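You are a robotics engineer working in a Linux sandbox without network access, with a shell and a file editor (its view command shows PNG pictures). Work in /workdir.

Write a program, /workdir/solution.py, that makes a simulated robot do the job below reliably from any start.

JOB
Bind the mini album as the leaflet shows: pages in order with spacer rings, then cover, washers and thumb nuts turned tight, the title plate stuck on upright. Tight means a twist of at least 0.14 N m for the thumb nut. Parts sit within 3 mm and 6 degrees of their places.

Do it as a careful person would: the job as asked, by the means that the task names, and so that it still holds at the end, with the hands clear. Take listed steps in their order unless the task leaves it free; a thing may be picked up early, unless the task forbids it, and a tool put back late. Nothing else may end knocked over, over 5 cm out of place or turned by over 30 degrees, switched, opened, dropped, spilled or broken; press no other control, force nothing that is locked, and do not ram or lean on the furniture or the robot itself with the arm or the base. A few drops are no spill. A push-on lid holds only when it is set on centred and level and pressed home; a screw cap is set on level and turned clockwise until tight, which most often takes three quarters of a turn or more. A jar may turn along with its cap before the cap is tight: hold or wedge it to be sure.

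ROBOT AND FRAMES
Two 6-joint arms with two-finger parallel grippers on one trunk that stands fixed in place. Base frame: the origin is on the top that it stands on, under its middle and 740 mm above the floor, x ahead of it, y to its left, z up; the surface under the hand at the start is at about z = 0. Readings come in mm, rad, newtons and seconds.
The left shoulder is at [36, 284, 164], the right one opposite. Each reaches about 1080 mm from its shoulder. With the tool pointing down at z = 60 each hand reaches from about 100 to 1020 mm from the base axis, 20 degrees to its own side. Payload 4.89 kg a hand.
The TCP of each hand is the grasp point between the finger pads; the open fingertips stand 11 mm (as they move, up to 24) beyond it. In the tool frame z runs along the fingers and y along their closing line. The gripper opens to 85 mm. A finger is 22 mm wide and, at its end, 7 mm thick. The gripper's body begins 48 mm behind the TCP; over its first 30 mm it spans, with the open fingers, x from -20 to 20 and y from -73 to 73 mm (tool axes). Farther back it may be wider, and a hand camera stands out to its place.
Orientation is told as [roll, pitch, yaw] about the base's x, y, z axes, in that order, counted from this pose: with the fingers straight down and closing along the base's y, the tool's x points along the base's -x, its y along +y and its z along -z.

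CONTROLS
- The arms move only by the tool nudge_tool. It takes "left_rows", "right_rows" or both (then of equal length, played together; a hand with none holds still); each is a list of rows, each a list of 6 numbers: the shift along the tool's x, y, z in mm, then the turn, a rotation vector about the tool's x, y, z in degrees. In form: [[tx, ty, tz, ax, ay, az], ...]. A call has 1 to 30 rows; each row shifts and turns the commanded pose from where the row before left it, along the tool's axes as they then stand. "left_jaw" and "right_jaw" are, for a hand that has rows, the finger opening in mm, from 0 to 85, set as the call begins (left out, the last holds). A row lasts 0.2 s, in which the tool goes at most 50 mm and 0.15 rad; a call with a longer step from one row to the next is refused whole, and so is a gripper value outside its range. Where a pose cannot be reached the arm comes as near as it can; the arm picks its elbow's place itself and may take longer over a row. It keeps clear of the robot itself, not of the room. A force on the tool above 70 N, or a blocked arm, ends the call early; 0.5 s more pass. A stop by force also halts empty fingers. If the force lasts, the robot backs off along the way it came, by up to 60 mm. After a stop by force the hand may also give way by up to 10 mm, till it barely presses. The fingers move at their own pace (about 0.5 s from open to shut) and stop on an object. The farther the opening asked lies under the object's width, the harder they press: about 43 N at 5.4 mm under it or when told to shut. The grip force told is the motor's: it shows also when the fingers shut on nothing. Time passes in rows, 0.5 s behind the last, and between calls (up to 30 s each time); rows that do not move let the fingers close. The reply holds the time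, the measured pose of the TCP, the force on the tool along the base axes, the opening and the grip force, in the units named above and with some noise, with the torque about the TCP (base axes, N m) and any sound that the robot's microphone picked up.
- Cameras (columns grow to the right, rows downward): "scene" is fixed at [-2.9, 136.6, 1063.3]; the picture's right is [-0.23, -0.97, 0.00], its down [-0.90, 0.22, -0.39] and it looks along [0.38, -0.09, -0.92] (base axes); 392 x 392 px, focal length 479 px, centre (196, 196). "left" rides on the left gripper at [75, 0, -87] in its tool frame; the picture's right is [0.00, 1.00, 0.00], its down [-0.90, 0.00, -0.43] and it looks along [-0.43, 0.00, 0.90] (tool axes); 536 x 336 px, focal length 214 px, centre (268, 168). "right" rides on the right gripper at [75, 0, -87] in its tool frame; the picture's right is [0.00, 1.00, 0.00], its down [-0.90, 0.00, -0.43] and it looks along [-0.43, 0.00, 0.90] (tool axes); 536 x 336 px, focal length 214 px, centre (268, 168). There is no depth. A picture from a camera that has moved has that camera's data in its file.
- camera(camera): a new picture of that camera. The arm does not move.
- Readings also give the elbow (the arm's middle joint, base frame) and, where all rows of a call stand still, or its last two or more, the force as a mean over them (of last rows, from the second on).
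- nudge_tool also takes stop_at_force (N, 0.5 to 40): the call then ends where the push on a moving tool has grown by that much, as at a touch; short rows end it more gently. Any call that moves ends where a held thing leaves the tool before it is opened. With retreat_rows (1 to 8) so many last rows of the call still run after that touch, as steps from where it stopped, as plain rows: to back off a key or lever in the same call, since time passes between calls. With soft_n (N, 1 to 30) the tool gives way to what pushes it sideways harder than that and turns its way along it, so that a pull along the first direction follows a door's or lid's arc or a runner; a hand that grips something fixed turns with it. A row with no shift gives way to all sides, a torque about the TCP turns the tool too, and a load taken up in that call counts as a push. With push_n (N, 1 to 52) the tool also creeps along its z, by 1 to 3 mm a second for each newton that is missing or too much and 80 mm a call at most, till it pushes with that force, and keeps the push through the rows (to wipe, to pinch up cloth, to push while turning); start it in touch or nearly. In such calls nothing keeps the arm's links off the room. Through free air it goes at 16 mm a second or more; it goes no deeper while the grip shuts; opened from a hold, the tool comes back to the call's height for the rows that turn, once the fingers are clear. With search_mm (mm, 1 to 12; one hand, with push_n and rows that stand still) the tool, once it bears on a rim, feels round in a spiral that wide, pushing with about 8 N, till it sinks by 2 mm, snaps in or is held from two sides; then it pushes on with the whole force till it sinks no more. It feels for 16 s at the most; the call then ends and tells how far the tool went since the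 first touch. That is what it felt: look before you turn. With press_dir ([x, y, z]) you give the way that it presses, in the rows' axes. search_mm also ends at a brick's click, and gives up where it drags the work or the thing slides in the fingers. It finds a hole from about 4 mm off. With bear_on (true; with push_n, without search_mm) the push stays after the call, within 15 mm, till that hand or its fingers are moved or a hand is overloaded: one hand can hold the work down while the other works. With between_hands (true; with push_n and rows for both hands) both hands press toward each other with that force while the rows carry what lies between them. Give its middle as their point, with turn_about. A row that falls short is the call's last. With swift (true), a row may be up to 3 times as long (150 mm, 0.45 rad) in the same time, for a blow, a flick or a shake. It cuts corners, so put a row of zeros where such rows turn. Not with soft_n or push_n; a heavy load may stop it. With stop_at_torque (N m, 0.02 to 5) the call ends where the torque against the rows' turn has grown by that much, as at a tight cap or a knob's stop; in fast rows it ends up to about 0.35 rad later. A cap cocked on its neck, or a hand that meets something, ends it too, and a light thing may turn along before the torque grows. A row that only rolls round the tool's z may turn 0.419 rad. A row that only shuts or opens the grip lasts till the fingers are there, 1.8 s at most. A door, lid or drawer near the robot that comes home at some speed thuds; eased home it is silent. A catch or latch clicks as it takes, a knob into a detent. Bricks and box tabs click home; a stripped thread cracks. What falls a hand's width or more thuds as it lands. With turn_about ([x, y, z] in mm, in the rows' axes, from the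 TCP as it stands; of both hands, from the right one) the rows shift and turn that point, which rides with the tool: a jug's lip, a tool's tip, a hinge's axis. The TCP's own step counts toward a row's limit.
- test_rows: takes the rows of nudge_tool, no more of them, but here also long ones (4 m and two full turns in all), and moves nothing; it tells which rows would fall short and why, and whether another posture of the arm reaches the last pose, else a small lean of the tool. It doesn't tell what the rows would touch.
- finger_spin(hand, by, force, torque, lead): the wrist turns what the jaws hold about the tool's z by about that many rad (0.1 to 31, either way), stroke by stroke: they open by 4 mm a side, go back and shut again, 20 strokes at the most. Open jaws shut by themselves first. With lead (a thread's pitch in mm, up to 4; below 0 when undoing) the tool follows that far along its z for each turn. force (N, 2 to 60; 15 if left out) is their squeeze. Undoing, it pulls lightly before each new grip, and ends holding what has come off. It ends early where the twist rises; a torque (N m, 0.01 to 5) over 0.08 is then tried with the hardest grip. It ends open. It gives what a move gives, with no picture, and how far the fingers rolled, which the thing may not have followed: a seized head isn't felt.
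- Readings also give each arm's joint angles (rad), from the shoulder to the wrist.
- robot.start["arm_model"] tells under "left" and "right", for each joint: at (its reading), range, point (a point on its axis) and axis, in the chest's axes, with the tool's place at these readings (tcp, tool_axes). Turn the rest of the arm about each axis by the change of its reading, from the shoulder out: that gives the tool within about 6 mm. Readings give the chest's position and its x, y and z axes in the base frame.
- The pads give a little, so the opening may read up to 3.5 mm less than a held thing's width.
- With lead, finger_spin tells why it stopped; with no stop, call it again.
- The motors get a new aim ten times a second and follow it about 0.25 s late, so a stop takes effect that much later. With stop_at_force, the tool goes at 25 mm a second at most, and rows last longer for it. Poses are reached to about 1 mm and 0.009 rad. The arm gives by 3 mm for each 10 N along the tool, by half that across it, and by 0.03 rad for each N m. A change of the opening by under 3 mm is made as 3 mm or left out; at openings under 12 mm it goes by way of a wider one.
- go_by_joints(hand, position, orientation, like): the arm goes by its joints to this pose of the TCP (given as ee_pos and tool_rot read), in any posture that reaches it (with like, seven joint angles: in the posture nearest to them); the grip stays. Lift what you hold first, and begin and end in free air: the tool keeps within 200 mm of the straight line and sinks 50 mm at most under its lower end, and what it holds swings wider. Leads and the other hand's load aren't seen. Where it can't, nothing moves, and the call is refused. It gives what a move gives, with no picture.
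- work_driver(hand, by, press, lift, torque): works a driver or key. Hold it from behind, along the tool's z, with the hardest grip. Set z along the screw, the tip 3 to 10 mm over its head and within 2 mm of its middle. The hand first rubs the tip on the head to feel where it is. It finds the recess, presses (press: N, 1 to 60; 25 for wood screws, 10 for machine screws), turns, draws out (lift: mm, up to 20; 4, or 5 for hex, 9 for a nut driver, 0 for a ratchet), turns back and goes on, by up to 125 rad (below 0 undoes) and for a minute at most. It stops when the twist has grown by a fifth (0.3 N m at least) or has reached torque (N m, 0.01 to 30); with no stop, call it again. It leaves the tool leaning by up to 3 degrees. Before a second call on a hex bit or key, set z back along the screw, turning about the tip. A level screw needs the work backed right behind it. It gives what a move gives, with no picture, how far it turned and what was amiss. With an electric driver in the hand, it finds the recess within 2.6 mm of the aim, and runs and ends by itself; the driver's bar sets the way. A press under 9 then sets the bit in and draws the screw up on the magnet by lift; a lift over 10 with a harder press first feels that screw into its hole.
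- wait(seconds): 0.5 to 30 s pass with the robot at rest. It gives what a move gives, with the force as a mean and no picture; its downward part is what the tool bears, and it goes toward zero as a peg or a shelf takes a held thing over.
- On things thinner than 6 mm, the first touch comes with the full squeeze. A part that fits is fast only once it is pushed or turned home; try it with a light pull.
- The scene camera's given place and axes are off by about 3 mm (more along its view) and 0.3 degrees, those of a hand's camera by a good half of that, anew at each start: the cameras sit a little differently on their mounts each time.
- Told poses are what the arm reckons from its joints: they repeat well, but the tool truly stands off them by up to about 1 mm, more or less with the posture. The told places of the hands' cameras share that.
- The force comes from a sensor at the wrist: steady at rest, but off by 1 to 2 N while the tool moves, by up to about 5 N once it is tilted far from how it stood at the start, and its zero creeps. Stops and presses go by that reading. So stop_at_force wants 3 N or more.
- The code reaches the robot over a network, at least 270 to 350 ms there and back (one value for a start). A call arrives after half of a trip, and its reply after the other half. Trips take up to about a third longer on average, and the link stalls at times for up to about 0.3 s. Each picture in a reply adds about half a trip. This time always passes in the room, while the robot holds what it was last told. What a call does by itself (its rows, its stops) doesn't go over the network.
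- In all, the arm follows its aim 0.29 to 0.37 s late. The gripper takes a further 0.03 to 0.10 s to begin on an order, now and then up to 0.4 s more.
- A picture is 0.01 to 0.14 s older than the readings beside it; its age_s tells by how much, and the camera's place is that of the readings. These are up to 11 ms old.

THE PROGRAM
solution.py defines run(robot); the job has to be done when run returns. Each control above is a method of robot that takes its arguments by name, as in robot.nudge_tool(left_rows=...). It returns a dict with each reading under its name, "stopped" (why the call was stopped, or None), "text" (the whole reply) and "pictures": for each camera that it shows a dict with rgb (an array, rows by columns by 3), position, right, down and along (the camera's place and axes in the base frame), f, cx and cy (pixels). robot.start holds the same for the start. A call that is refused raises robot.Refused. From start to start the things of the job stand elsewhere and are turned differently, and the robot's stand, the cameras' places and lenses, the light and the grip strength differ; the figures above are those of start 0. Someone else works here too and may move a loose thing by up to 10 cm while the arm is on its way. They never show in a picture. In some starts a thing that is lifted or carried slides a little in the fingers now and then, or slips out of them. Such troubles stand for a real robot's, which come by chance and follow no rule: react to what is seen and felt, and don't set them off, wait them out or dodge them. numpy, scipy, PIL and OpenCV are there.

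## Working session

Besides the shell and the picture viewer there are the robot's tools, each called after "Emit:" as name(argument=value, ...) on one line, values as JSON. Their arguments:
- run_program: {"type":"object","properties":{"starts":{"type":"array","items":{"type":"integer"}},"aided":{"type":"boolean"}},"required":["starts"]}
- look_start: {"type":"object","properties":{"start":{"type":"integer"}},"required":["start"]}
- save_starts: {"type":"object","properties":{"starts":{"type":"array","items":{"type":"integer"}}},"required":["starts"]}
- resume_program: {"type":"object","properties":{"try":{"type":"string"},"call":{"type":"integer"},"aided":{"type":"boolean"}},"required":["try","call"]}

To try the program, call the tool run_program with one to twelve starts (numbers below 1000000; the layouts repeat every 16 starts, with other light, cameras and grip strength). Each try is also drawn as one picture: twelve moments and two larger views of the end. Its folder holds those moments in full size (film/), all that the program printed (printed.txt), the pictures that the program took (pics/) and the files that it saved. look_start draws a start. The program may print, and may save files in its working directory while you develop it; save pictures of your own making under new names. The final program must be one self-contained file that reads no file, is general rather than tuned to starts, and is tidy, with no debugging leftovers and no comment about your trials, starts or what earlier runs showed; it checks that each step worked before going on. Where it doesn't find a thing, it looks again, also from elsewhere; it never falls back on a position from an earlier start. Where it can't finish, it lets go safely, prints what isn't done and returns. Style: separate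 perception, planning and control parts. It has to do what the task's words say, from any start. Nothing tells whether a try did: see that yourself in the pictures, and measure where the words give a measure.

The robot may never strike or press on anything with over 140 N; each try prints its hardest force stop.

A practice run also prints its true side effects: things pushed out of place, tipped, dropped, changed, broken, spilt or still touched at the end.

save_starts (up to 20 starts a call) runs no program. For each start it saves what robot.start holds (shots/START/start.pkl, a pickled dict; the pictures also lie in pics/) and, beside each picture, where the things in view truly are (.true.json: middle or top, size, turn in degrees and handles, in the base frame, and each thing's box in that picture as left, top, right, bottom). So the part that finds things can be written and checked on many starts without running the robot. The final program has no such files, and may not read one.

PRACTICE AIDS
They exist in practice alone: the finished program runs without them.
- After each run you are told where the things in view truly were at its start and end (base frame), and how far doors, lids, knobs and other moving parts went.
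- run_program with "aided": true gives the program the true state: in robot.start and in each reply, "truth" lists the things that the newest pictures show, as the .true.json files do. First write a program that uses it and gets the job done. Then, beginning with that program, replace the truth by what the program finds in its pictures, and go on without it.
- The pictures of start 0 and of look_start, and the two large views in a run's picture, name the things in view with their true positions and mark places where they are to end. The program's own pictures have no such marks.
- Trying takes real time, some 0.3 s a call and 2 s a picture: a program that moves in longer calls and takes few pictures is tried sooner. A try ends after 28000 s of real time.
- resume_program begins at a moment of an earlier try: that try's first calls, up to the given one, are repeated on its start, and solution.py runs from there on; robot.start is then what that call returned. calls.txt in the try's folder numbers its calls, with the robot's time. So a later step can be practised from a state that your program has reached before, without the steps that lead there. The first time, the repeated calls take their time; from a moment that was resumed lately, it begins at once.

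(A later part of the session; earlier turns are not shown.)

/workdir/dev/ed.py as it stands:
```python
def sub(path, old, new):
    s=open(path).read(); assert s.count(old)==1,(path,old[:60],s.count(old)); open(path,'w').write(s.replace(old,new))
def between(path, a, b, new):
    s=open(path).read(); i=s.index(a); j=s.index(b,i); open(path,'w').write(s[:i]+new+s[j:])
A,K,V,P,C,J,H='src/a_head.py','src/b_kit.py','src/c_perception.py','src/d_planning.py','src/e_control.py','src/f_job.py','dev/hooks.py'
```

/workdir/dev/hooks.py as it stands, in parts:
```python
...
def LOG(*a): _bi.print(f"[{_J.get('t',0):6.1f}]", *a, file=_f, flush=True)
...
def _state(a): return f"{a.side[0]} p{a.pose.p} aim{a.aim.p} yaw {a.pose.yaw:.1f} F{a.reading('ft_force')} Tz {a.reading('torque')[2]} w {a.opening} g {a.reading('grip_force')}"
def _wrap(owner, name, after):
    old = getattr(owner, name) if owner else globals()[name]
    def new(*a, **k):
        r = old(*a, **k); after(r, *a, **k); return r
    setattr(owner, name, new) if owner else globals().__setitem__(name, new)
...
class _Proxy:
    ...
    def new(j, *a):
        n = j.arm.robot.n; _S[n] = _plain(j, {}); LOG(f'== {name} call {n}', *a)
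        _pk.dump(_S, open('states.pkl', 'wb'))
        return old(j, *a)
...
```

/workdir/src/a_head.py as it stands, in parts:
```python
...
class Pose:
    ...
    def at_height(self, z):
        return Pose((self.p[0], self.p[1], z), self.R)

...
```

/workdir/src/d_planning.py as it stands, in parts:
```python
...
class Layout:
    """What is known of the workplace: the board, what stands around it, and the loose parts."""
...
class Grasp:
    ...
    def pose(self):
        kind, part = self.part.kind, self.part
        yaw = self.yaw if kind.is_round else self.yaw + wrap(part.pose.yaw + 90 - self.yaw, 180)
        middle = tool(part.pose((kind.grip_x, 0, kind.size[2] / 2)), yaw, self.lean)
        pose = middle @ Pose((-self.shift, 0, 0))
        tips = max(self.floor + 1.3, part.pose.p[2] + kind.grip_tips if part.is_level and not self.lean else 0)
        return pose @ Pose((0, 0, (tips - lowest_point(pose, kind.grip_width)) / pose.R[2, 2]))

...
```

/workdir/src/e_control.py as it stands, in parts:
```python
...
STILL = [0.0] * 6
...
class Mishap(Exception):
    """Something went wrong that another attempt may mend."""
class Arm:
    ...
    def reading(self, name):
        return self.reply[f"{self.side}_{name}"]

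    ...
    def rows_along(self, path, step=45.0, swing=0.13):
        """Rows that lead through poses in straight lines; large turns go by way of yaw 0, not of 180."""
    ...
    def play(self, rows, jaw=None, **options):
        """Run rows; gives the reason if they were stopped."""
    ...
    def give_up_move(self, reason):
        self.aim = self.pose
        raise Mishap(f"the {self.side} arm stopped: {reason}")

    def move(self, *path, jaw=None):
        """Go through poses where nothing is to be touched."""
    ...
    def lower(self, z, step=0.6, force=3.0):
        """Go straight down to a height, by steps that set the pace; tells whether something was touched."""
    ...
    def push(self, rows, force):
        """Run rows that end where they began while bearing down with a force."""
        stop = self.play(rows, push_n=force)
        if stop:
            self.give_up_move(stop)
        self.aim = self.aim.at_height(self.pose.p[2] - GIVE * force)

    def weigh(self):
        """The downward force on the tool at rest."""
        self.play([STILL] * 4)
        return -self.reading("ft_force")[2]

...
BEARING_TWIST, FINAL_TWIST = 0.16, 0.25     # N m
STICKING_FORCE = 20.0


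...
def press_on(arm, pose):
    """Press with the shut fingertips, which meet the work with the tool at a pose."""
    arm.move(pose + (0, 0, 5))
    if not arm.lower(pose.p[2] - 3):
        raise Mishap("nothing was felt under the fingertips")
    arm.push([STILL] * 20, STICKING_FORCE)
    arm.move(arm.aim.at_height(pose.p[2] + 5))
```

```bash
cd /workdir && cat src/f_job.py; cat build.sh; cat dev/hooks.py; cat dev/resume.py | head -60; cat dev/mkresume.py
```

```text
# ======================================================================================
# The job
# ======================================================================================

ATTEMPTS = 9


class Unfinished(Exception):
    """The job can't be taken any further."""


class Job:
    """Works through the leaflet with one arm at a time, while the other waits out of the way."""

    def __init__(self, robot):
        self.arm, self.other = Arm(robot, "left"), Arm(robot, "right")
        self.other_swing = 0
        self.sheet, *self.to_do = leaflet_steps()       # the uppermost flat part, and what is to come
        self.nuts = [step for step in self.to_do if step.kind is NUT]
        self.layout = self.album = self.grasp = None
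        self.is_upset = False

    def run(self):
        if not self.layout:
            self.find_workplace()
        while self.to_do:
            step = self.to_do[0]
            self.bind(step)
            if step is self.nuts[-1]:
                self.check_nuts()
            self.to_do.pop(0)

    # -- the two arms

    def travel(self, goal, jaw=None):
        self.arm.move(*self.layout.route(self.arm.aim, goal), jaw=jaw)

    def can_reach(self, *path):
        has_room = not self.layout or all(self.layout.has_room_for_arm(self.arm.side, pose) for pose in path)
        return has_room and self.arm.can_reach(*path)

    def swing_other(self, swing):
        if swing != self.other_swing:
            self.travel(self.layout.home)
            self.other.move(park_pose(self.other.side, swing))
            self.other_swing = swing

    def use_arm(self, side):
        if side != self.arm.side:
            self.swing_other(0)
            self.travel(self.layout.home)
            self.arm.move(park_pose(self.arm.side))
            self.arm, self.other = self.other, self.arm
            self.arm.move(self.layout.home + (40, 0, 80))
            if not self.arm.calibration.done:
                calibrate(self.look_from(survey_poses(self.layout.board, ALBUM_ORBIT)))
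            self.measure_album()

    # -- looking

    def look_from(self, poses):
        """Pictures from those of some poses high over the work that the arm can reach."""
        views = []
        for pose in poses:
            way_back = [self.layout.home] if self.layout else []
            for path in ([pose], way_back + [pose])[:1 + len(way_back)]:
                if self.can_reach(*path, *way_back):
                    self.arm.move(*path, jaw=85)
                    views.append(self.arm.look())
                    break
        return views

    def find_workplace(self):
        self.other.move(self.other.aim.at_height(400), park_pose(self.other.side))
        self.arm.move(self.arm.aim.at_height(max(self.arm.aim.p[2], 320)))
        views, board = [], None
        for pose in OVERVIEWS:
            if board is None:
                views += self.look_from([pose])
                board = find_board(views)
        if board is None:
            raise Unfinished("the board with the back cover isn't to be seen")
        views += self.look_from(survey_poses(board, SURVEY))
        if not calibrate(views):
            views += self.look_from(survey_poses(board, SECOND_SURVEY))
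            calibrate(views)
        self.layout = Layout(refine_board(board, views))
        self.album = self.layout.back.pose @ self.sheet.seat.inv()
        self.take_stock(views, self.layout.board.p, 450)
        self.arm.move(self.layout.home)
        self.measure_album()

    def missing_kinds(self):
        """Kinds of which fewer parts are known than are still to be bound."""
        return [kind for kind in LOOSE_KINDS
                if sum(p.kind is kind for p in self.layout.loose) < sum(s.kind is kind for s in self.to_do)]

    def take_stock(self, views, middle, half):
        """Add the missing parts that some views show around a point to the layout."""
        layout = self.layout
        for tilted in (False, True):
            found = find_parts(views, layout.board, self.missing_kinds(), middle, half, [layout.back, *layout.loose], tilted)
            for part in sorted(found, key=lambda p: -p.score - 0.2 * (surface_height(layout.board, p.middle) > 0)):
                if part.kind in self.missing_kinds():
                    layout.add(part)

    def search(self, poses, middle, half):
        self.swing_other(0)
        self.travel(self.layout.home)
        views = self.look_from(poses)
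        self.arm.move(self.layout.home)
        self.take_stock(views, middle, half)

    def look_for(self, kind):
        """A loose part of a kind, the surest and nearest first; looks over the workplace again if none is known."""
        for views in (None, SURVEY, SECOND_SURVEY):
            if views:
                self.use_arm("left")
                self.search(survey_poses(self.layout.board, views), self.layout.board.p, 480)
            parts = [p for p in self.layout.loose if p.kind is kind]
            if parts:
                return sorted(parts, key=lambda p: (not p.is_level, p.score < 0.7, apart(p.middle, self.album.p)))
        raise Unfinished(f"no loose {kind.name} is to be seen")

    def view_album(self):
        views = []
        for pose in sorted(album_poses(self.album, self.sheet.seat.p[2]), key=lambda p: apart(p.p, self.arm.aim.p)):
            self.travel(pose, jaw=70)
            views.append(self.arm.look())
        return views

    def fit_seated(self, step, views):
        """A part's sighting at its seat, or None if it isn't seen there."""
        seat = self.album.at_height(0) @ step.seat
        part = fit(step.kind, seat, views, (2, 2, 1, 0, 0, 2 * (not step.kind.is_round)), skip="hole")
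        is_there = (is_sure(part, 0.5) and np.linalg.norm(part.pose.p - seat.p) < 2.5
                    and abs(wrap(part.pose.yaw - seat.yaw)) < 4)
        return part if is_there else None

    def measure_album(self, views=None):
        """Measure where the posts stand from the uppermost flat part."""
        views, guess = views or self.view_album(), self.album.at_height(0) @ self.sheet.seat
        fits = [fit(self.sheet.kind, guess, views, (5, 5, 1, 0, 0, 3), spans, skip="hole") for spans in ((4, 3, 2, 2), (9, 6, 4, 2))]
        sheet = max(fits, key=lambda s: s.score)
        if is_sure(sheet, 0.55):
            self.album = sheet.pose @ self.sheet.seat.inv()

    def is_bound(self, step):
        views = self.view_album()
        if step.kind.is_round or step.kind is PLATE:
            self.measure_album(views)
        part = self.fit_seated(step, views)
        if not part:
            views = self.look_from([look_pose(self.album(step.seat.p), 190, yaw) for yaw in (-50, 50)])
            part = self.fit_seated(step, views)
        if part and not step.kind.is_round and step.kind is not PLATE:
            self.sheet = step
        self.measure_album(views)
        return bool(part) and (step.kind is not PLATE or is_upright(part.pose, views))

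    # -- fetching

    def reachable_grasp(self, grasps, step):
        """The first grasp that the working arm can look at, reach and bring to the album, with its look poses."""
        route = self.layout.route
        for grasp in grasps:
            over_album = (self.album @ step.seat @ grasp.hold.inv()).at_height(TRAVEL_HEIGHT)
            goal = over_album if grasp.suits_album else self.layout.home
            for is_cramped in (False, True):
                far, near = grasp.look_poses(is_cramped)
                if crowding(far, grasp.opening, self.layout.fixtures) < 3 + 10 * is_cramped and self.can_reach(
                        *route(self.arm.aim, far), near, grasp.pose, *route(grasp.pose, goal)):
                    return grasp, is_cramped
        return None

    def choose_grasp(self, step):
        """Choose a part, an arm and a grasp, and bring that arm into play."""
        parts = self.look_for(step.kind)
        plans = functools.lru_cache(functools.partial(plan_grasps, self.layout))
        turns = [(side, swing) for side in ("left", "right") for swing in (0, 45)]
        for side, swing in turns:
            self.use_arm(side)
            self.swing_other(swing)
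            for part in parts:
                choice = self.reachable_grasp(plans(part), step)
                if choice:
                    return choice
        self.layout.loose.remove(parts[0])
        raise Mishap("neither hand can get at it")

    def fetch(self, step):
        """Look closely at a part, pick it up and keep the grasp."""
        grasp, is_cramped = self.choose_grasp(step)
        first_seen, views = grasp.part, []
        self.layout.loose.remove(first_seen)
        for n, spans in enumerate(((7, 5, 3, 2), (4, 3, 2, 2))):
            pose = grasp.look_poses(is_cramped)[n]
            self.arm.move(*([pose] if views else self.layout.route(self.arm.aim, pose)), jaw=grasp.opening)
            views.append(self.arm.look())
            grasp.part = fit_again(grasp.part, views, spans)
            if not is_sure(grasp.part) or apart(grasp.part.middle, first_seen.middle) > 6:
                self.search(search_poses(self.layout, first_seen.middle), first_seen.middle, 140)
                raise Mishap("it isn't where it was seen")
        if not grasp.part.is_level:
            grasp = next((g for g in plan_grasps(self.layout, grasp.part) if abs(g.yaw - grasp.yaw) < 30), grasp)
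        self.grasp = grasp
        take(self.arm, grasp)

    def set_down(self):
        """Lay the held part down flat and note where."""
        grasp, kind = self.grasp, self.grasp.part.kind
        for pose in plan_set_downs(self.layout, grasp):
            above = pose + (0, 0, 20)
            if self.can_reach(*self.layout.route(self.arm.aim, above), pose):
                self.travel(above)
                self.arm.lower(pose.p[2] - (0.5 if kind is PLATE else 3), step=0.8)
                self.arm.move(self.arm.aim + (0, 0, 0.5))
                let_go(self.arm, kind)
                return
        raise Unfinished(f"there is no place to set down the {kind.name}")

    def recover(self, step):
        """Get the hand free after a mishap, and find the part that it was working with."""
        grasp = self.grasp
        self.arm.set_jaw(None)
        if grasp and is_gripping(self.arm, grasp.part.kind):
            self.set_down()
        elif grasp:
            let_go(self.arm, grasp.part.kind)
        self.grasp, last_place = None, self.arm.aim.p
        is_bound = self.is_bound(step)
        if grasp and not is_bound:
            self.search(search_poses(self.layout, last_place), last_place, 160)
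        self.is_upset = False
        return is_bound

    # -- binding

    def checked_hold(self):
        """Where the part sits in the fingers by a new picture."""
        kind, hold = self.grasp.part.kind, self.grasp.hold
        part = fit_in_hand(kind, hold, self.arm.look())
        if not is_gripping(self.arm, kind) or part.score < 0.4 or np.linalg.norm(part.pose.p - hold.p) > 1.8:
            raise Mishap("it has shifted in the fingers")
        return part.pose

    def put_on(self, step):
        """Carry the held part to the album and let it go on its seat."""
        arm, kind, seat = self.arm, step.kind, self.album @ step.seat
        self.travel((seat @ self.grasp.hold.inv()).at_height(TRAVEL_HEIGHT))
        seated = seat @ self.checked_hold().inv()
        rise = seated.p[2] - step.seat.p[2]
        if kind is PLATE:
            arm.move(seated + (0, 0, 4))
            arm.lower(seated.p[2] - 0.7)
        else:
            arm.move(seated.at_height(STUD_TOP + rise + 2.5))
            ledges = [STUD_TOP + rise, SHAFT_TOP + rise]
            if kind is NUT:
                slide_on(arm, kind, ledges[:1], THREAD_START + rise)
            else:       # under a washer the fingertips reach the cover first, and it drops the rest of the way
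                slide_on(arm, kind, ledges, seated.p[2] - kind.grip_tips * (kind is WASHER))
        check_grip(arm, kind)
        self.grasp = None
        if kind is NUT:
            self.screw_down(step)
        let_go(arm, kind)
        if kind is PLATE:
            self.stick_on(step)

    def nut_pose(self, step):
        return tool(self.album(step.seat.p + (0, 0, NUT.grip_tips + tip_length(NUT.grip_width))), self.album.yaw)

    def screw_down(self, step):
        pose = self.nut_pose(step)
        for _ in range(7):
            if self.arm.spin(THREAD_PITCH, pose + (0, 0, 2.5)) and tighten(self.arm, pose):
                return
        raise Unfinished(f"the {step} doesn't turn tight")

    def check_nuts(self):
        """Try both nuts again, since drawing one tight can slacken the other."""
        for step in self.nuts:
            self.travel(self.nut_pose(step), jaw=NUT.grip_width + JAW_ROOM)
            if not tighten(self.arm, self.nut_pose(step)):
                self.screw_down(step)

    def stick_on(self, step):
        self.arm.set_jaw(0)
        for y in (0, 14, -14):
            top = self.album(step.seat.p + (0, y, PLATE.size[2] + tip_length(0)))
            press_on(self.arm, Pose(top, self.arm.aim.R))

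    def bind(self, step):
        """Bring a part to its seat and see that it is there, mending mishaps on the way."""
        for _ in range(ATTEMPTS):
            try:
                if self.is_upset and self.recover(step):
                    print(f"bound: {step}")
                    return
                self.fetch(step)
                if not self.grasp.suits_album:
                    raise Mishap("it has to be laid down and taken anew")
                self.put_on(step)
                if self.is_bound(step):
                    print(f"bound: {step}")
                    return
                raise Mishap("it isn't seen on its seat")
            except Mishap as mishap:
                print(f"{step}: {mishap}")
                self.is_upset = True
        raise Unfinished(f"the {step} couldn't be bound")

    def withdraw(self):
        """Let go of whatever is held and take the hand clear of the work."""
        if self.layout:
            if self.grasp and is_gripping(self.arm, self.grasp.part.kind):
                self.set_down()
            self.travel(self.layout.home + (0, 0, 100), jaw=60)


def run(robot):
    job = Job(robot)
    for stage in (job.run, job.withdraw):
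        try:
            stage()
        except (Unfinished, Mishap, robot.Refused) as reason:
            print(f"Stopped: {reason}")
    print("Not done: " + "; ".join(map(str, job.to_do)) if job.to_do else "The album is bound.")
#!/bin/bash
# ./build.sh [dev [extra files]]
cd /workdir; cat src/[a-z]_*.py > solution.py
if [ "$1" = dev ]; then shift; cat dev/hooks.py "$@" >> solution.py; fi
python -c "import ast;ast.parse(open('solution.py').read())" && wc -l solution.py


# ---- development hooks ----
import pickle as _pk, builtins as _bi, traceback as _tb, time as _time
np.set_printoptions(suppress=True, linewidth=250, precision=2)
_f = open('log.txt', 'w'); _D = []; _J = {}
def LOG(*a): _bi.print(f"[{_J.get('t',0):6.1f}]", *a, file=_f, flush=True)
def print(*a):
    LOG('>>', *a)
    if not str(a[0]).startswith('bound'): _bi.print(*a)
def _extra(o): return [l[:110] for l in o['text'].split('\n') if not l.startswith(('time_s', 'left', 'right', 'chest', 'hardest', 'stops so'))]
def _state(a): return f"{a.side[0]} p{a.pose.p} aim{a.aim.p} yaw {a.pose.yaw:.1f} F{a.reading('ft_force')} Tz {a.reading('torque')[2]} w {a.opening} g {a.reading('grip_force')}"
def _wrap(owner, name, after):
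    old = getattr(owner, name) if owner else globals()[name]
    def new(*a, **k):
        r = old(*a, **k); after(r, *a, **k); return r
    setattr(owner, name, new) if owner else globals().__setitem__(name, new)
def _look(self):
    o = self.robot.camera(camera=self.side); p = o['pictures'][self.side]
    v = View(p, self.pose.p, self.opening, self.calibration); v.truth = o.get('truth', []); v.n = len(_D)
    c = self.calibration
    _D.append(dict(side=self.side, pic=p, truth=v.truth, jaw=self.opening, tool=(self.pose.p, self.pose.R), t=_J.get('t'), cal=(c.shift, c.mount.p, c.mount.R), tag=_tb.extract_stack()[-2].name))
    if c.done and np.abs(v.tcp - v.tool.p).max() > 0.8: LOG('shift', v.n, v.tcp - v.tool.p)
    return v
Arm.look = _look
def _played(r, a, rows, jaw=None, **k):
    _J['t'] = a.reply['time_s']; e = [l for l in _extra(a.reply) if 'as much' not in l]
    if e: LOG('   text', _state(a), e)
_wrap(Arm, 'play', _played)
_wrap(Arm, 'lower', lambda r, a, z, **k: r and LOG(f'   touch to {z:.1f}', _state(a)))
_wrap(Arm, 'push', lambda r, a, rows, f: LOG(f'   push {f}', _state(a)))
_wrap(Arm, 'spin', lambda r, a, p, h: LOG('   spin', r))
_wrap(Arm, 'weigh', lambda r, a: LOG('   weigh', r))
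_wrap(None, 'take', lambda r, a, g: LOG('   took', g.part.kind.name, f'shift {g.shift}', _state(a), 'want', g.pose.p))
_wrap(None, 'calibrate', lambda r, V: LOG('calibrate', r, len(V), V[0].calibration.shift, V[0].calibration.mount.p, np.degrees(spin_vector(V[0].calibration.mount.R))))
def _true(V, p):
    T = [t for v in V[-1:] for t in v.truth if np.linalg.norm(np.array(t['centre']) - p) < 9]
    return [(t['name'][-4:], t['centre'], t['yaw'], t['tilt']) for t in T]
def _s(s): return f"{s.kind.name} {s.middle} yaw {s.pose.yaw:.1f} tilt {s.pose.tilt:.0f} { {k: round(v, 2) for k, v in sorted(s.shares.items())} } seen {s.seen:.1f}"
_wrap(None, 'fit_again', lambda r, p, V, *a: LOG(f'   again #{V[-1].n}', _s(r), 'moved', r.middle - p.middle, _true(V, r.middle)))
def _inhand(r, k, h, v):
    _D[v.n]['hold'] = (k.name, h.p, h.R)
    LOG(f'   inhand #{v.n}', k.name, r.pose.p - h.p, f'{np.degrees(spin_vector(h.R.T @ r.pose.R))[2]:.2f}', {k: round(v, 2) for k, v in r.shares.items()}, f'{r.seen:.2f}', (v.tool @ r.pose)((0, 0, k.size[2] / 2)), _true([v], (v.tool @ h).p))
_wrap(None, 'fit_in_hand', _inhand)
_fit = fit
def fit(kind, guess, views, slack, spans=(4, 3, 2, 2), skip=""):
    r = _fit(kind, guess, views, slack, spans, skip)
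    if skip:
        LOG(f'   seated #{views[-1].n}', _s(r), 'off', r.pose.p - guess.p, _true(views, r.middle))
        _D[views[-1].n].setdefault('seated', []).append((kind.name, guess.p, guess.R))
    return r
_wrap(Job, 'take_stock', lambda r, j, *a: LOG('stock', [(p.kind.name[-4:], *map(int, p.middle), round(p.score, 2), int(p.pose.tilt)) for p in j.layout.loose], 'missing', [k.name for k in j.missing_kinds()]))
_wrap(None, 'twist', lambda r, a, p, t: LOG('   twist', t, r, f'turned {30 - a.aim.yaw:.0f}'))
_run = run
def run(robot):
    try: _run(robot)
    except Exception:
        LOG(_tb.format_exc()); raise
    finally:
        for d in _D: d['pic'] = dict(d['pic'], rgb=cv2.imencode('.png', np.uint8(d['pic']['rgb']))[1])
        _pk.dump(_D, open('views.pkl', 'wb')); LOG('end, cpu', _time.process_time())


class _Proxy:
    """Counts and logs the calls."""
    def __init__(self, robot): self._r = robot; self.n = _J.get('call0', 0); self.f = open('full.txt', 'w')
    def __getattr__(self, name):
        x = getattr(self._r, name)
        if name in ('start', 'Refused'): return x
        def call(**k):
            self.n += 1
            try: o = x(**k)
            except Exception as e:
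                LOG('refused', name, str(e)[:200]); raise
            s = k.get('hand') or ('left' if 'left_rows' in k else 'right' if 'right_rows' in k else None)
            if name == 'test_rows':
                if 'every row is in reach' not in o['text']: _bi.print(self.n, 'test', s, o['text'][:200].replace('\n', ' '), file=self.f)
            elif s:
                _bi.print(self.n, o['time_s'], name[:6], s[0], len(k.get(s + '_rows', [])), {a: b for a, b in k.items() if 'rows' not in a and a != 'hand'}, o[s + '_ee_pos'], o[s + '_tool_rot'], o[s + '_ft_force'], o[s + '_gripper_width'], o[s + '_grip_force'], [l[:70] for l in _extra(o)], file=self.f, flush=True)
            return o
        return call
def _plain(o, memo):
    if id(o) in memo: return ('ref', id(o))
    if isinstance(o, Kind): return ('kind', o.name)
    if isinstance(o, _Proxy): return ('robot',)
    if isinstance(o, (list, tuple)): return ('seq', type(o).__name__, [_plain(x, memo) for x in o])
    if isinstance(o, dict): return ('dict', {k: _plain(x, memo) for k, x in o.items() if k not in ('pictures', 'truth', 'arm_model')})
    if type(o).__name__ in globals() and hasattr(o, '__dict__') and type(o).__module__ == Pose.__module__:
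        memo[id(o)] = o; return ('obj', id(o), type(o).__name__, {k: _plain(x, memo) for k, x in o.__dict__.items()})
    return ('raw', o)
def _unplain(d, memo, robot):
    t = d[0]
    if t == 'ref': return memo[d[1]]
    if t == 'kind': return next(k for k in LOOSE_KINDS + [BACK, BOARD] if k.name == d[1])
    if t == 'robot': return robot
    if t == 'seq': return (list if d[1] == 'list' else tuple)(_unplain(x, memo, robot) for x in d[2])
    if t == 'dict': return {k: _unplain(x, memo, robot) for k, x in d[1].items()}
    if t == 'raw': return d[1]
    o = memo[d[1]] = object.__new__(globals()[d[2]])
    for k, x in d[3].items(): setattr(o, k, _unplain(x, memo, robot))
    return o
_S = {}
def _checkpoint(name):
    old = getattr(Job, name)
    def new(j, *a):
        n = j.arm.robot.n; _S[n] = _plain(j, {}); LOG(f'== {name} call {n}', *a)
        _pk.dump(_S, open('states.pkl', 'wb'))
        return old(j, *a)
    setattr(Job, name, new)
for _n in ('bind', 'recover'): _checkpoint(_n)
_init = Job.__init__
def _job_init(j, robot):
    if '_RESUME' in globals():
        import base64, zlib
        _J['call0'], d = _pk.loads(zlib.decompress(base64.b64decode(_RESUME)))
        p = _Proxy(robot); _init(j, p) if 'left_ee_pos' in robot.start else None
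        old = _unplain(d, {}, p).__dict__
        j.__dict__.update(old)
        if '_FIX' in globals(): _FIX(j)
    else: _init(j, _Proxy(robot))
Job.__init__ = _job_init

_RESUME = b'eJztnAlUE9f3x9k3Ram7iBKtVdxiQlitZh4iagUUwbgDBhhMYkhilgJuyOaKSku0aq3W1rWtG1qpWxJrpe4G17rUarVWC1asQnHl/2YJTEiik/jraXrOfw4n45u33s+7c+d7x8Bcl+UlEx3wI7bCKaDIWZoiUi9yY/38/tLsnCLnEdIU9Ww1vMyXZ6gDBA6L3PQ7rs/EaiLgBazGVS5NkSrVArdCdZGLQpiGqouc5fxMWBCj6Ur1PDVsgcrE2fBCmjBVifdxVyilMhmaphZ4joQNXJRoFhzBczzi7OCgFGagyYoBDHZwcCAz0AsbJBlFk2VSeG0ShxPGDOrLCOIwQ/sywsKZ7ESigVIqFSfLpUrYpB+LyWLBNviZg5+DOeFkO+xHKk9FiXbBRC38ZDNZZIsMlC9hUNpwiCFCiBFDGyeUT1dhTVhMNjFXGHEKIhtMlQuhhfLkTGGaUjCAwWEzgxsrDIuA7YmLIqlQomTwJVPFqAIfNCQosC+sZrNDsROrLyOQyQ4JxE6BYXBFcLQQvIbNMqwIFadIM2Hf8GAmXAonLBjrFQxP0Ha5cKqAQjEIkoNj9QsMC2WGw0bh4cwQQyMKSQwgvgrDydCGQjGQiVeFGxgSDYwgwpUHY21CCdqBjTORCOFVwkwOPktDgyYIQ8KZ4ZQaKkPiahOIuAPgM7NCA0mKcBXhIdgpLCSEoBhOekpwAyUDR2Jng9iBOCMMFUGagc+jYPDFYmkmg89QquQSBj9FqlIylAKUgQHsqWDMYEjTMYdlsoNw1MzwkNBEr1QBqlAy4C4IlUKphLSdXBs7JAjzZ6IJPwu3YRKbWDXxkdgX3xRs4U0uGK4mJmI3nBtxD8E7ahhYCU7B4zS82oxyK8F7VIFOx+5RoUKpToR3Nmyq6pGOHfPwflFXVsFjNVEYO5SsQeeri7yN7ji1oL3RKFpZSuy5R1tf4B21ghLlQdGcZ0ThFjLrwUcCBXUUgyeZjHKTCElER6NCtaGAjdKyyT1rMs7FLt+Nriz0J7remXFr2PY2M4nCXayiy3fEOM0oN3XTMZB9qxpRaPdQx9hgKGBjtDK973F4yFxyweRqG50Xq3ZwMNhT9I5JKDBZyp3Fkctz3d7DZ0cOPd4btf7E4XnGw2BTOkaXb374WSlRcMK6dP+Z6PO0leSTJaN+IQr7rnXT/zZlMLF8ShRpOi0Y95iDHcR4WT6UmfJGkTXYEM2pccZkkDkljYPopr+i+FreQdJHsUFaGMchEwRTKP5lVGhEQBnGkoMBR8qmIlWnyAWYOJhP04BmOhCn0SzkbnqjWdqbX172GiTbYMTGvItpj36/bHJAzRFikPPUEdVUF2ttJjDiBEdnk9YYFmzRyVqZxkqT1SgpPo6U4g7zvqmXIfezLrx8vHcoUajEfFGXT3qZ7zrNh8f2EBiUVAuaUYKsCcqx8xrp6bLPUD0kmeJmTOuisMk0npjXRywkpnGH8enptXdJpzGOzyZgqJHA+I5Ly6cskBLDjYdo4srVlBGMhjNy5Sa9jPfA/BBv6GVhCNgL/qigkzjzhaTa27k3FVN7LnFSBYpLN0cZ7FTUTqLKkGUzk1OlcpSZoRIrhXy5nA81XvNkOZoqlSiUchXUeiVQ/OEt1UXukjSiSYk62qFQHemYop6vjlcHRDtGOxeqBXuKXNOU2TIU6+KUHqZeuICodS5yHKgeOXLkiHp44B/RDkp1ysLIDrh39FCB1diWXIkCp7FbOGYsUMNqaIJjPFynYLdgLzab4LuGuaKdodW6hZHD+2/y7dhyTaX2BwmTg/a7ibw68iQgoTQZaTNxV3k0LC/qmvOtx5pKJEQ/ODXnV7k25cLDmhEpMm31RJEULRFol9W8e/y3+odaYj6VEvp2Kl8sTJHzcdfB6fnswrVys0hKBa6ZFQJhutL8AmHhkDECwWGzABgPE4YvC7inzfppgeT8/QpEV36p95/b7yAkANcMqUqiJHdx7Xy4DsF2OLdgp6VZr8AxNz6XF49E/tImTNs8YcE5R6CYtHtQaMfH5JiCcstIYe/hPZclC5/WP0Si/T7tfLMmQst37lW31DNNu6rjs+irSyOQjt0HfwCRIVdf3j+xdalS+248q3NkyzRkxcwCTdQSJaJ9mRD3C6xvROqSJpVgEWwBXsSuuErh7S0nzGJ8nIeZ5YKZ5SZwF3hAz3TFAwxUQYLmAu/X5RpPnBpzDU4IFM1NUo2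gsDAm1IiYRg4jNHKohWSDQ0pItiHpME02DFkCkUUEmiYRLEIdG8Zgm88icAlMO4ugCOCQkAYVGcZiEwI4vCGNwBuGN8kjiBwhiM3Blo7J3zCzeQSbzCNIRuEW8oggioo1zSJIEYwv0nx+QIhkIkFgW5sgsN+cIFjMDwx4QpvmB9D2cDw/4BCJVliDZVYlCHhi8G8mCB9eN5sgmKi3hZR8YPqLRr0E8g6RNTSSA6N8IM5spvDm5MBYkF+hFo6voqzltaJ+Fyb+R1cR3Qqoor6AjqhvFFxvLeqN5dZOTJqExpiTW5i+aiUl5daZK+3m93EyFfXaPINee5OoHxtD2cTsCsr25iVR0r03iPqPGvvpjN1CS1FEbxL1MrM63lpRb+QYyG2qjDZyjNdr8YMBNVCN9yL6rTVkiVih4H+hxRsXab0WpzotbS1OdY5Z33iwe9zPpqPFsykbm62npnxTKDvS38qIZzJPg/7+fzFuXowLthFSch1NCVdYOfq7Lp/NAUdqAiYv+2u6boNskNdlbR6gJ+GI6au1DhaOBQs5Y+qhRPtza+DBX0NGIIbrhjJZ36iKBWfx5ceV4FJNjy3/3OuWf2d4xqoyvwOI/OIwUdjc89ofn67XCdqeIAcU3MBHk9GF8dOiwRnjJx7V9h610tO36lfk7LKuz6dOuaOlB4OlH+dXB41VrW45fYU6Clkhfq/AX49qfwmve7ZHG6V13nVh/XNYv8V1v0e7dcnatX+XdJOfRpGbx31vZG5KRhSjrm55QtWzgodUKdsMl7LJikyhZCrc/GjscQEzAxQlVTvrj0I890pQojI8bXCZJpSkqUVljg4ORa6p0g+hDsYUrQLlkz30dLngezaXozNsHx7vN0Vb5ySIw2uPN9c3cMGFvVKanCY1vlUwk3R8aJLoW2gztAq3nQDQTClUilGGTMxXohCDaD+8iPeo/twaCA4DjSGkx/6LEPgwXrlIVErjSEW4fGWheQ6eSoEqI4UBexlRYFlHwXBEARzC3ZH/IgV8/bqai2btFd1zxMJjo6HFNhqq+/cNxR5PbmJ+ttRgNCsRf1/gFkNcw18VpEj58jSiOm49TVOdncYF+rgrQE+dGHVGeADOvOKdS59q6JnK/jVx8QsYtuY9ODaphyYR6V1+hhMrzeX6jjqOlbUqsn5mp6QtVWPSudOEG/x2i3M1Z+qmMxNU6ZqvsLcURmm8q1iKvT9qem/HleLmeiRgGgILgsY7rcd3ushFhvUlHoJf0ATAn5/f/qOnCnDvQNerXwWrwNFZFf39s1k09zo5sQOnAhqQNCjuuwGJM5F7OyI2VGb10mwjytrJZP0chSLjL88JmjZRt6pY3QK4aevfuYG0nMB9aQLATSHgyzEB4j0bo8FPQcX44/7Pge4tb+umz1MriECOSnAB04bwlnkNMSGFnzqNQDBXjT1IRT2cmsYBL6wNw/BUEPVyIu8PPV1m0habOvjUK0DE3JzUkEE8UJvrn1hf70+T2f/caUQDoAUYL2gMgv2TKpUwph7pwiwoNFEzwVKfjDuW62CxFHLDOGE4ipzlaLracBthwAV8cbrZt3BOBBPifzo+TwPEWWl4ueislGKvQaM9sFxazk8TqhRN0j63DL58qhDbTYxQkZdQkZyKypV8/BIhAYiV7sFWKkoitxNbpmgK/DDsGzQ+BTf+DWsEEcQaHUaTaxSJCGYgwbAmkbgpRZGEbNPgbyIZfoWyQJ+9JgskQtWXNN3qh6yMgHkzF4NXK4bEBr8YA9I2gDDhttY0Jdj/3q1wnO2h3FDJxCghyKOPYeI79p4zLrtJcrF699cwi25jDtbO5XlmYRXThbVx9eDQ+TtygeurQVvXM3hgx6MHHYJdnOwJlmAXjGapfDFfri6h9ao60gNHxxgP4K0cryZSNBEgeTYCF+3EnH83/CB7OHQ39LC8DV7mtuHmCvPbUE13Gz6qO+u89VQuyEnhTgyG27Ar61n5lki72gYqrXWRorxHIeOs5htkI1/Ze5fM8o3bQJPv7LGJ+hP3c0FdObfZcX8e2F3vpvLLt1u+yPwLLrdjx1rNl2sjX71HgVm+O+nyFe75Y02VWx6Q90EOToZ8v53X+t3i7+2W740T3PkX0nhW8x1ia3zwNM/XZyNNvrxWWcIW3fNA1TIko7oLD5R5MyqcnZztle+cFls9y2eOsZrvBzbyjSu9ZpavjC7fwTLXEFZEHkh/gnQpgHwPqPvmZEbYLd/O8a2Lyj5OsJrvSFv57jbPV0+XL/PMx07xSXng5nhwtj3ke6hTeL/KuXbL99Dy2S22bo23lu/c0bbGhzsWNO8mmnx9+zLOKmbmgYmHwNyvO/OA9ouoa0k6u+U7+crvxat1o6323zE28mXUm+dbTJev26Jtny5fmQcudI1gI5D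v4V7xC8/V2y3fF34wQFyOs9p/x9rId6dktnn9S5fvX78PEJR9mwdGzov49ZwfDxzZmRQ6FHGxV74hh7P6PL8+ymr/nWAj32rUPN+4zTT53og6FnTlXB748Y+IknTItzx02m/75tgtX+XwWNYNr5FW++8kW59vDinm9S9dvie+5Dk+f5gHIkYNHvKsEw8c02SW9NPYLd/Ss12DD4fFWO2/STby9TmRb17/bqHJd6/j7dN+3vngwO7BNUsg35NRBRHrX9ot30dja8M3pI+wli+YYmv+ZoGvjC7fL5Jlq7m980Fwh8hNXSHf06eKH7YZ5GqvfFlYAqcebnV84NvKN32mef1Ll+/SQy/TpwzLBztmRY771pcHziZ89tmCWXbLV4quixR9P9RavroUG/myBOb5srbS5Duj02JOXlo+6HUr0uMDyLfi6tboFwfslu/2KsXw2OohVsffNFvjb1Whef1Ll296dgeHDbn54MuoIfuud+SB8/y9T6XP7ZbvA4iX1SXS6viL2qp/LfCtpss3/vLGU0fX5oPOXw0RySDfi/e+33x7gJu98u37HCYYMRFWx990W/VZ7UXz+vcrmnyRYM6q3w/kgxUtojq5QL4/Sc/yxs2wW76XXG5vq3rMtTr+TrX1+Zaba17/0uXbp0SHel7JBz6KqFOfdOCBa7XXnE/us1u+Ca2LykpHvW91/BXa6r9/m3+++XxNk2/7R7GBfWrzwaLLUbP7QL4/z763i/vUbvmegelF1tehVsdfka18b5vnK6PL13nUtVcxrQuAy8ChTG17HvjFpSa5NMzdXvnGYALYPcjq+DvNVr5H+Ob1L12+D78RnJSwCsCcz4f+Eg/53lrs2KJHlt3yxf57yCWVZXX8Fdsafy3wZX1Dk+91r9pPimMLQJ3LsOK77XjgTqsWB1eV2S3fZaunHFw+u5fV8Vdiq//+YJ5vMV2+xwT5aaWiAiAXDouYAfneXeUr8v7bbvkuLsPe8HSzOv5KbfVfC3yr6fLdU+7DvjC/AFSdHvaXN+R7j9GzQ26Ih73y9d7qWT7pSlur+cps9d+j5vnGbaPJ9/Pua1/WbCgAaODwL9e35YHKzZzyJyq75duqCHPgl4iVfG/ayldvge9Ounx/Z62ZsKhODvxyNOXvV2frnsY41wzIqeHaEd/o6xjI6PlUgtFZ9FAtpLhiuXlUPttpovI//06zFW0VYKV0/8Ebw/LA05jduZWJtf/WV4X/QVR6U1TkVy19rPqqpYMf4fsOocZftaT6f8P3jd/g/6/96mXcj+b3VkZ3b/ujrnWeJdmgU8f9QbH+Q3RRiUtmSfP7W/mN9yDXvl1dR0cPjMpsNtGZ4a/pxc+52i1p2EBD/Zrei3//y7s3l6znkmWNob7J3r4RLwMYzhbxNhjyNnj1FvDq6eJ1e7KjcNwLBWgTH7aD+0Sgy2nhe7h5LV28zwLLUeyXg+6FtQS1yDQktMzxC98XwzQ/BOFl7ROyvqq0w7OfH6PcuvO+uT8NHc5V8dZd3f8nqnlmbRQnSAQ3PiWj3SyF7/dkzz7BLXkr9z1mQUXvoMn3jGqxy8J6Beh2I3FqhJKvO1lxVfIf5rvOzfZvYestsCymy7Ji23bW2cAZ4POLzU+NrhXovt+yuXuKH91fiHCd8WDFI8jisN/lzaIkCZKdst83MXcg170TXtbWZxP1vcucIi4fStJcbx7ywql2oKZih8zHrSyJ+8ImlnNp+epqhTcHt+StfPW4BcVMl6/7BGZEUsgM4NFvW1/eh3ydnKuI+A/zvfE2vmqBZdxOul+CH6r4eOENERDtasZ+XinQec/88XbbjXRZ3umY+hSTHB4rSzc/uTAJ+Y3VbdB7GRxuy1V4WWuo39lSvrTu2QjuLZ/gDt/wOJreOR0n9K8foan/B+Pqk68VP+OWvJWvnrCgjunyLXnQZf6pWyIwPnPl3efT+Lpr1/0v/4f5dnZ/C1+1wNJnF02WEWGFWSOhxHrEHPIypqsIgFvnddWX6LI0SKTt8TNdgCb5oNNkbvfaVJYmXl7skbt/3EFD/av4JT7hrftoyHouWeb+gxKrwZC3ctWTFhQsXbwnM7ryq2NmgLuT5IfVExWga+4SxrB7dCWAFzN+zWPoaoW8gKmbAsTImq/Lc+rajNcUJ+BlbXOyfhNS4f/i9hCuY6wTi9FlPLdL8JyeH+8bonn+D4aCtQWX2uGWvJWEtcBXT5dvYcH67oPiZoCYl0diS3wzQacF/t7/Yb6z3iIUxJ2yIFdLabJcNDL1mdNTEfjmi5qeq1IVID/mvEd32hJg/J8bmmF/ayARuRTnX5yO5PVZlJN4agD3U6KsnUDWX6rwihj0PJDbLuvh2ieaAZpppz840LkF5x99bLlv/MSt+9tKLL0FvsV0+erA/sMxr0R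gdW18+Mp3M8Hil5Nc/sN8D9jmq9gfBcF+o5ovTlEZ/iLzvalvJqiDBL0mDPb04KjA6k3Tg/i5POAQtDFw4RQNzdeOqXNvbj766iGiFzDLNu7/CPGLWnfxzjtLuH+MwcvatrlE/az+Wt2sMR9q7tf8fTxy8BJN5bIxadWjVdwHr5oQLHKdKucrZOQfZvMQKpJVMgWK/XE24q3NPDXz/wAM1Qvl'
import sys,pickle,base64,zlib
S=pickle.load(open(f'/workdir/runs/{sys.argv[1]}/states.pkl','rb'));n=int(sys.argv[2])
open('/workdir/dev/resume.py','w').write('\n_RESUME = %r\n'%base64.b64encode(zlib.compress(pickle.dumps((n,S[n])))))
```

```bash
cd /workdir && cat > /tmp/e1.py <<'EOF'
import sys; sys.path.insert(0,'dev')
from ed import *
sub(C,'''    def weigh(self):''','''    def bear_down(self, depth):
        """Press for a while by aiming under the surface that the tool touches; gives the force."""
        deep = self.aim + (0, 0, -depth)
        stop = self.play(self.rows_along([deep], 0.8) + [STILL] * 17)
        if stop:
            self.give_up_move(stop)
        self.aim = deep
        return self.reading("ft_force")[2]

    def weigh(self):''')
sub(C,'STICKING_FORCE = 20.0\n','STICKING_DEPTH, LEAST_STICKING_FORCE = 10.0, 15.0\n')
between(C,'    if not arm.lower(pose.p[2] - 3):\n        raise Mishap("nothing was felt','@@END','') if False else None
sub(C,'''    if not arm.lower(pose.p[2] - 3):
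        raise Mishap("nothing was felt under the fingertips")
    arm.push([STILL] * 20, STICKING_FORCE)
    arm.move(arm.aim.at_height(pose.p[2] + 5))''','''    is_pressed = arm.lower(pose.p[2] - 3) and arm.bear_down(STICKING_DEPTH) > LEAST_STICKING_FORCE
    arm.move(pose + (0, 0, 5))
    if not is_pressed:
        raise Mishap("it wasn't felt under the fingertips")''')
sub(H,"_wrap(Arm, 'spin'","_wrap(Arm, 'bear_down', lambda r, a, d: LOG(f'   bear {r}', _state(a)))\n_wrap(Arm, 'spin'")
EOF
python /tmp/e1.py
cat > dev/fixl.py <<'EOF'

def _FIX(job):
    old = job.layout; new = Layout(old.board)
    n = len(new.fixtures)
    new.fixtures += [b for b in old.fixtures if b.top < 20 and b.margin == 5.0]
    new.loose = old.loose; job.layout = new
    LOG('fixtures', n, len(new.fixtures), len(old.fixtures))
EOF
ls runs | tail -30; grep -n "==" runs/028_start14/log.txt | sed -n 1,30p | cut -c1-100
```

```text
019_start8
019_start9
020_start9
021_start3
022_start3
023_start3
024_start9
025_start4
026_start1
027_start7
028_start0
028_start10
028_start11
028_start12
028_start13
028_start14
028_start15
028_start2
028_start4
028_start6
028_start8
028_start9
029_start8
030_start8
031_start8
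032_start8
033_start8
034_start8
035_start8
036_start8
5:[  68.6] == bind call 55 orange page at 12 mm
18:[ 116.6] == bind call 80 spacer ring on the left post at 15 mm
33:[ 162.7] == bind call 105 spacer ring on the right post at 15 mm
48:[ 207.0] == bind call 130 green page at 23 mm
64:[ 314.0] == bind call 202 spacer ring on the left post at 26 mm
79:[ 364.9] == bind call 233 spacer ring on the right post at 26 mm
94:[ 407.3] == bind call 257 yellow page at 34 mm
107:[ 455.4] == bind call 282 spacer ring on the left post at 36 mm
120:[ 494.6] == bind call 306 spacer ring on the right post at 36 mm
133:[ 535.6] == bind call 334 purple page at 44 mm
143:[ 578.3] == bind call 358 spacer ring on the left post at 47 mm
148:[ 588.9] == recover call 365 spacer ring on the left post at 47 mm
160:[ 640.7] == recover call 399 spacer ring on the left post at 47 mm
172:[ 692.6] == recover call 433 spacer ring on the left post at 47 mm
184:[ 745.0] == recover call 467 spacer ring on the left post at 47 mm
206:[ 831.1] == bind call 519 spacer ring on the right post at 47 mm
211:[ 855.9] == recover call 569 spacer ring on the right post at 47 mm
234:[ 954.3] == bind call 633 cover at 55 mm
249:[1001.6] == bind call 657 washer on the left post at 59 mm
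262:[1035.2] == bind call 680 washer on the right post at 59 mm
275:[1066.5] == bind call 702 thumb nut on the left post at 62 mm
284:[1225.3] == recover call 722 thumb nut on the left post at 62 mm
286:[1228.2] == recover call 724 thumb nut on the left post at 62 mm
288:[1231.1] == recover call 726 thumb nut on the left post at 62 mm
290:[1233.8] == recover call 728 thumb nut on the left post at 62 mm
292:[1236.5] == recover call 730 thumb nut on the left post at 62 mm
294:[1239.2] == recover call 732 thumb nut on the left post at 62 mm
296:[1241.9] == recover call 734 thumb nut on the left post at 62 mm
298:[1244.6] == recover call 736 thumb nut on the left post at 62 mm
```

```bash
cd /workdir && python dev/mkresume.py 028_start14 358 && ./build.sh dev dev/resume.py dev/fixl.py
```

```text
1604 solution.py
```

Emit:
resume_program(try="028_start14", call=358, aided=true)

```text
start 14: the program ran to its end; ended at 1490 s after 426 calls; force stops 0; side effects: none; picture: runs/037_start14/film.png
truly, at the start (base frame, mm): album page middle [320.0, -170.0, 21.0], turned -90.0 degrees; spacer ring middle [262.0, 176.0, 12.0], turned -121.0 degrees; album page middle [215.0, 340.0, 21.0], turned -90.0 degrees; spacer ring middle [339.0, -80.0, 12.0], turned -57.0 degrees; spacer ring middle [301.0, -13.0, 12.0], turned -23.0 degrees; album page middle [420.0, 340.0, 21.0], turned -90.0 degrees; spacer ring middle [258.0, 11.0, 12.0], turned -109.0 degrees; spacer ring middle [207.0, 86.0, 12.0], turned 122.0 degrees; spacer ring middle [526.0, -171.0, 4.0], turned -147.0 degrees; album front cover middle [421.0, -170.0, 18.0], turned -90.0 degrees; title plate middle [320.0, 340.0, 19.0], turned -90.0 degrees; flower washer middle [410.0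, 210.0, 18.0], turned -90.0 degrees; flower washer middle [410.0, -40.0, 18.0], turned -90.0 degrees; thumb nut middle [371.0, 187.0, 14.0], turned -19.0 degrees; thumb nut middle [280.0, 264.0, 14.0], turned 84.0 degrees; album leaflet middle [566.0, 85.0, 133.0], turned -90.0 degrees
truly, at the end (base frame, mm): album page middle [320.0, 85.0, 17.0], turned -90.0 degrees; album page middle [320.0, 85.0, 28.0], turned -91.0 degrees; album page middle [320.0, 85.0, 39.0], turned -91.0 degrees; album page middle [320.0, 85.0, 50.0], turned -91.0 degrees; album front cover middle [320.0, 85.0, 57.0], turned -91.0 degrees; title plate middle [312.0, 85.0, 62.0], turned -91.0 degrees; flower washer middle [340.0, 127.0, 60.0], turned -91.0 degrees; flower washer middle [340.0, 43.0, 60.0], turned -92.0 degrees; thumb nut middle [340.0, 127.0, 68.0], turned -141.0 degrees; thumb nut middle [340.0, 43.0, 68.0], turned -42.0 degrees; album back cover middle [320.0, 85.0, 40.0], turned -90.0 degrees; album project board middle [305.0, 85.0, 8.0], turned -90.0 degrees; album leaflet middle [566.0, 85.0, 133.0], turned -90.0 degrees
spacer ring on the left post at 47 mm: it has to be laid down and taken anew
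spacer ring on the right post at 47 mm: it has to be laid down and taken anew
The album is bound.
```

```bash
cd /workdir && grep -n "bear\|>>\|text\|took\|twist\|spin" runs/037_start14/log.txt | cut -c1-170; python dev/mkresume.py 028_start15 392 && ./build.sh dev dev/resume.py dev/fixl.py
```

```text
5:[ 609.7]    took spacer ring shift -7.0 l p[ 159.9 -194.4   36.6] aim[ 159.99 -193.85   36.  ] yaw 90.0 F[0.3, 0.9, 0.2] Tz -0.05 w 16.1 g 36.5 want [ 160.12 -193.96   
6:[ 609.7] >> spacer ring on the left post at 47 mm: it has to be laid down and taken anew
18:[ 680.8]    took spacer ring shift 1.5 l p[236.   74.8  34.8] aim[236.    75.04  34.41] yaw 0.0 F[0.2, 0.2, 0.7] Tz -0.01 w 16.1 g 37.1 want [236.03  75.05  34.41]
29:[ 711.7] >> bound: spacer ring on the left post at 47 mm
35:[ 745.2]    took spacer ring shift 7.0 r p[ 525.  -170.7   27.7] aim[ 525.28 -170.78   28.  ] yaw 59.9 F[-0.2, -0.3, 2.3] Tz 0.01 w 15.6 g 37.1 want [ 525.37 -170.8   
36:[ 745.2] >> spacer ring on the right post at 47 mm: it has to be laid down and taken anew
50:[ 828.2]    took spacer ring shift 1.5 l p[236.9  75.5  33.6] aim[236.33  75.66  33.8 ] yaw 0.1 F[-0.1, 0.3, 0.5] Tz -0.01 w 15.6 g 36.9 want [236.26  75.68  33.8 ]
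61:[ 857.2] >> bound: spacer ring on the right post at 47 mm
65:[ 869.7]    took cover shift 0 l p[ 420.9 -169.7   31.6] aim[ 420.85 -169.74   32.02] yaw -90.2 F[0.0, 0.3, 1.0] Tz -0.02 w 56.9 g 17.0 want [ 420.79 -169.73   32.02]
78:[ 914.1] >> bound: cover at 55 mm
82:[ 924.8]    took washer shift 0 l p[409.8 210.2  38.6] aim[409.96 210.21  38.17] yaw -0.0 F[-0.3, 0.3, 0.5] Tz 0.0 w 24.0 g 36.8 want [410.   210.22  38.17]
93:[ 950.1] >> bound: washer on the left post at 59 mm
97:[ 960.8]    took washer shift 0 l p[409.9 -39.1  37.5] aim[410.11 -39.7   37.6 ] yaw -0.0 F[0.0, 0.3, 0.9] Tz -0.02 w 24.0 g 36.6 want [410.11 -39.77  37.6 ]
108:[ 989.5] >> bound: washer on the right post at 59 mm
112:[1000.7]    took thumb nut shift 0 l p[371.7 187.2  33.9] aim[371.39 187.35  34.14] yaw 14.9 F[-0.1, -0.1, 0.7] Tz 0.0 w 20.4 g 36.5 want [371.39 187.36  34.14]
116:[1077.4]    spin False
117:[1144.2]    spin False
118:[1165.8]    spin True
119:[1171.0]    text l p[341.3 128.1  89.3] aim[340.79 128.14  88.46] yaw 28.8 F[-0.5, 0.9, 0.2] Tz -0.11 w 20.9 g 37.3 ['stopped in row 3 (left hand): the torque grew by
120:[1172.7]    twist 0.16 True turned 1
121:[1177.1]    text l p[341.1 128.2  88.1] aim[340.77 128.16  88.22] yaw 28.3 F[-1.4, 1.1, 0.4] Tz -0.17 w 20.9 g 37.2 ['stopped in row 3 (left hand): the torque grew by
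122:[1178.9]    twist 0.25 True turned 2
128:[1185.9] >> bound: thumb nut on the left post at 62 mm
132:[1197.6]    took thumb nut shift 0 l p[280.2 264.2  35.1] aim[279.96 264.2   35.25] yaw -0.1 F[0.1, 0.1, 0.2] Tz -0.03 w 20.9 g 36.8 want [279.84 264.13  35.25]
136:[1276.6]    spin False
137:[1344.6]    spin False
138:[1365.5]    spin True
139:[1370.7]    text l p[339.5  42.8  88.1] aim[339.83  43.06  88.23] yaw 27.8 F[0.5, 0.1, 0.2] Tz -0.15 w 20.9 g 36.4 ['stopped in row 3 (left hand): the torque grew by 
140:[1372.4]    twist 0.16 True turned 2
141:[1378.1]    text l p[339.8  43.1  88.1] aim[339.83  43.06  88.19] yaw 19.9 F[0.7, 0.4, 0.3] Tz -0.15 w 20.4 g 37.1 ['stopped in row 7 (left hand): the torque grew by 
142:[1379.9]    twist 0.25 True turned 10
148:[1386.7] >> bound: thumb nut on the right post at 62 mm
149:[1393.9]    text l p[339.7 127.3  88.1] aim[339.78 127.4   88.29] yaw 28.1 F[-0.6, 0.3, 0.1] Tz -0.22 w 20.9 g 36.5 ['stopped in row 3 (left hand): the torque grew by
150:[1395.7]    twist 0.16 True turned 2
151:[1400.1]    text l p[340.  127.1  88.6] aim[339.84 127.34  88.29] yaw 28.6 F[-0.5, 0.5, -0.3] Tz -0.07 w 20.9 g 36.5 ['stopped in row 3 (left hand): the torque grew b
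152:[1401.8]    twist 0.25 True turned 1
153:[1409.5]    text l p[339.5  43.3  88.4] aim[339.33  43.34  88.33] yaw 27.4 F[0.8, 0.7, 2.3] Tz -0.22 w 20.9 g 36.8 ['stopped in row 3 (left hand): the torque grew by 
154:[1411.2]    twist 0.16 True turned 3
155:[1417.2]    text l p[339.6  43.2  88.3] aim[339.37  43.32  88.35] yaw 18.9 F[-0.1, 0.3, 0.5] Tz -0.1 w 20.4 g 37.0 ['stopped in row 7 (left hand): the torque grew by 
156:[1418.9]    twist 0.25 True turned 11
160:[1432.4]    took title plate shift 0 l p[318.7 339.7  42.2] aim[319.44 339.87  41.99] yaw 90.4 F[0.0, -0.1, 0.7] Tz 0.0 w 21.6 g 0.8 want [319.83 339.83  41.99]
163:[1455.3]    bear 26.0 l p[312.1  85.5  88. ] aim[311.52  85.57  78.9 ] yaw 89.5 F[-4.1, 2.8, 26.0] Tz -0.03 w 0.0 g 26.6
165:[1468.1]    bear 28.0 l p[311.6  99.9  87.9] aim[311.75  99.63  78.5 ] yaw 89.4 F[-6.1, 5.1, 28.0] Tz -0.05 w 0.0 g 26.8
167:[1480.4]    bear 27.7 l p[311.8  71.2  87.9] aim[311.42  71.47  79.  ] yaw 89.5 F[-5.2, 4.5, 27.7] Tz 0.04 w 0.0 g 26.6
173:[1487.7] >> bound: title plate at 59 mm
174:[1490.2] >> The album is bound.
1604 solution.py
```

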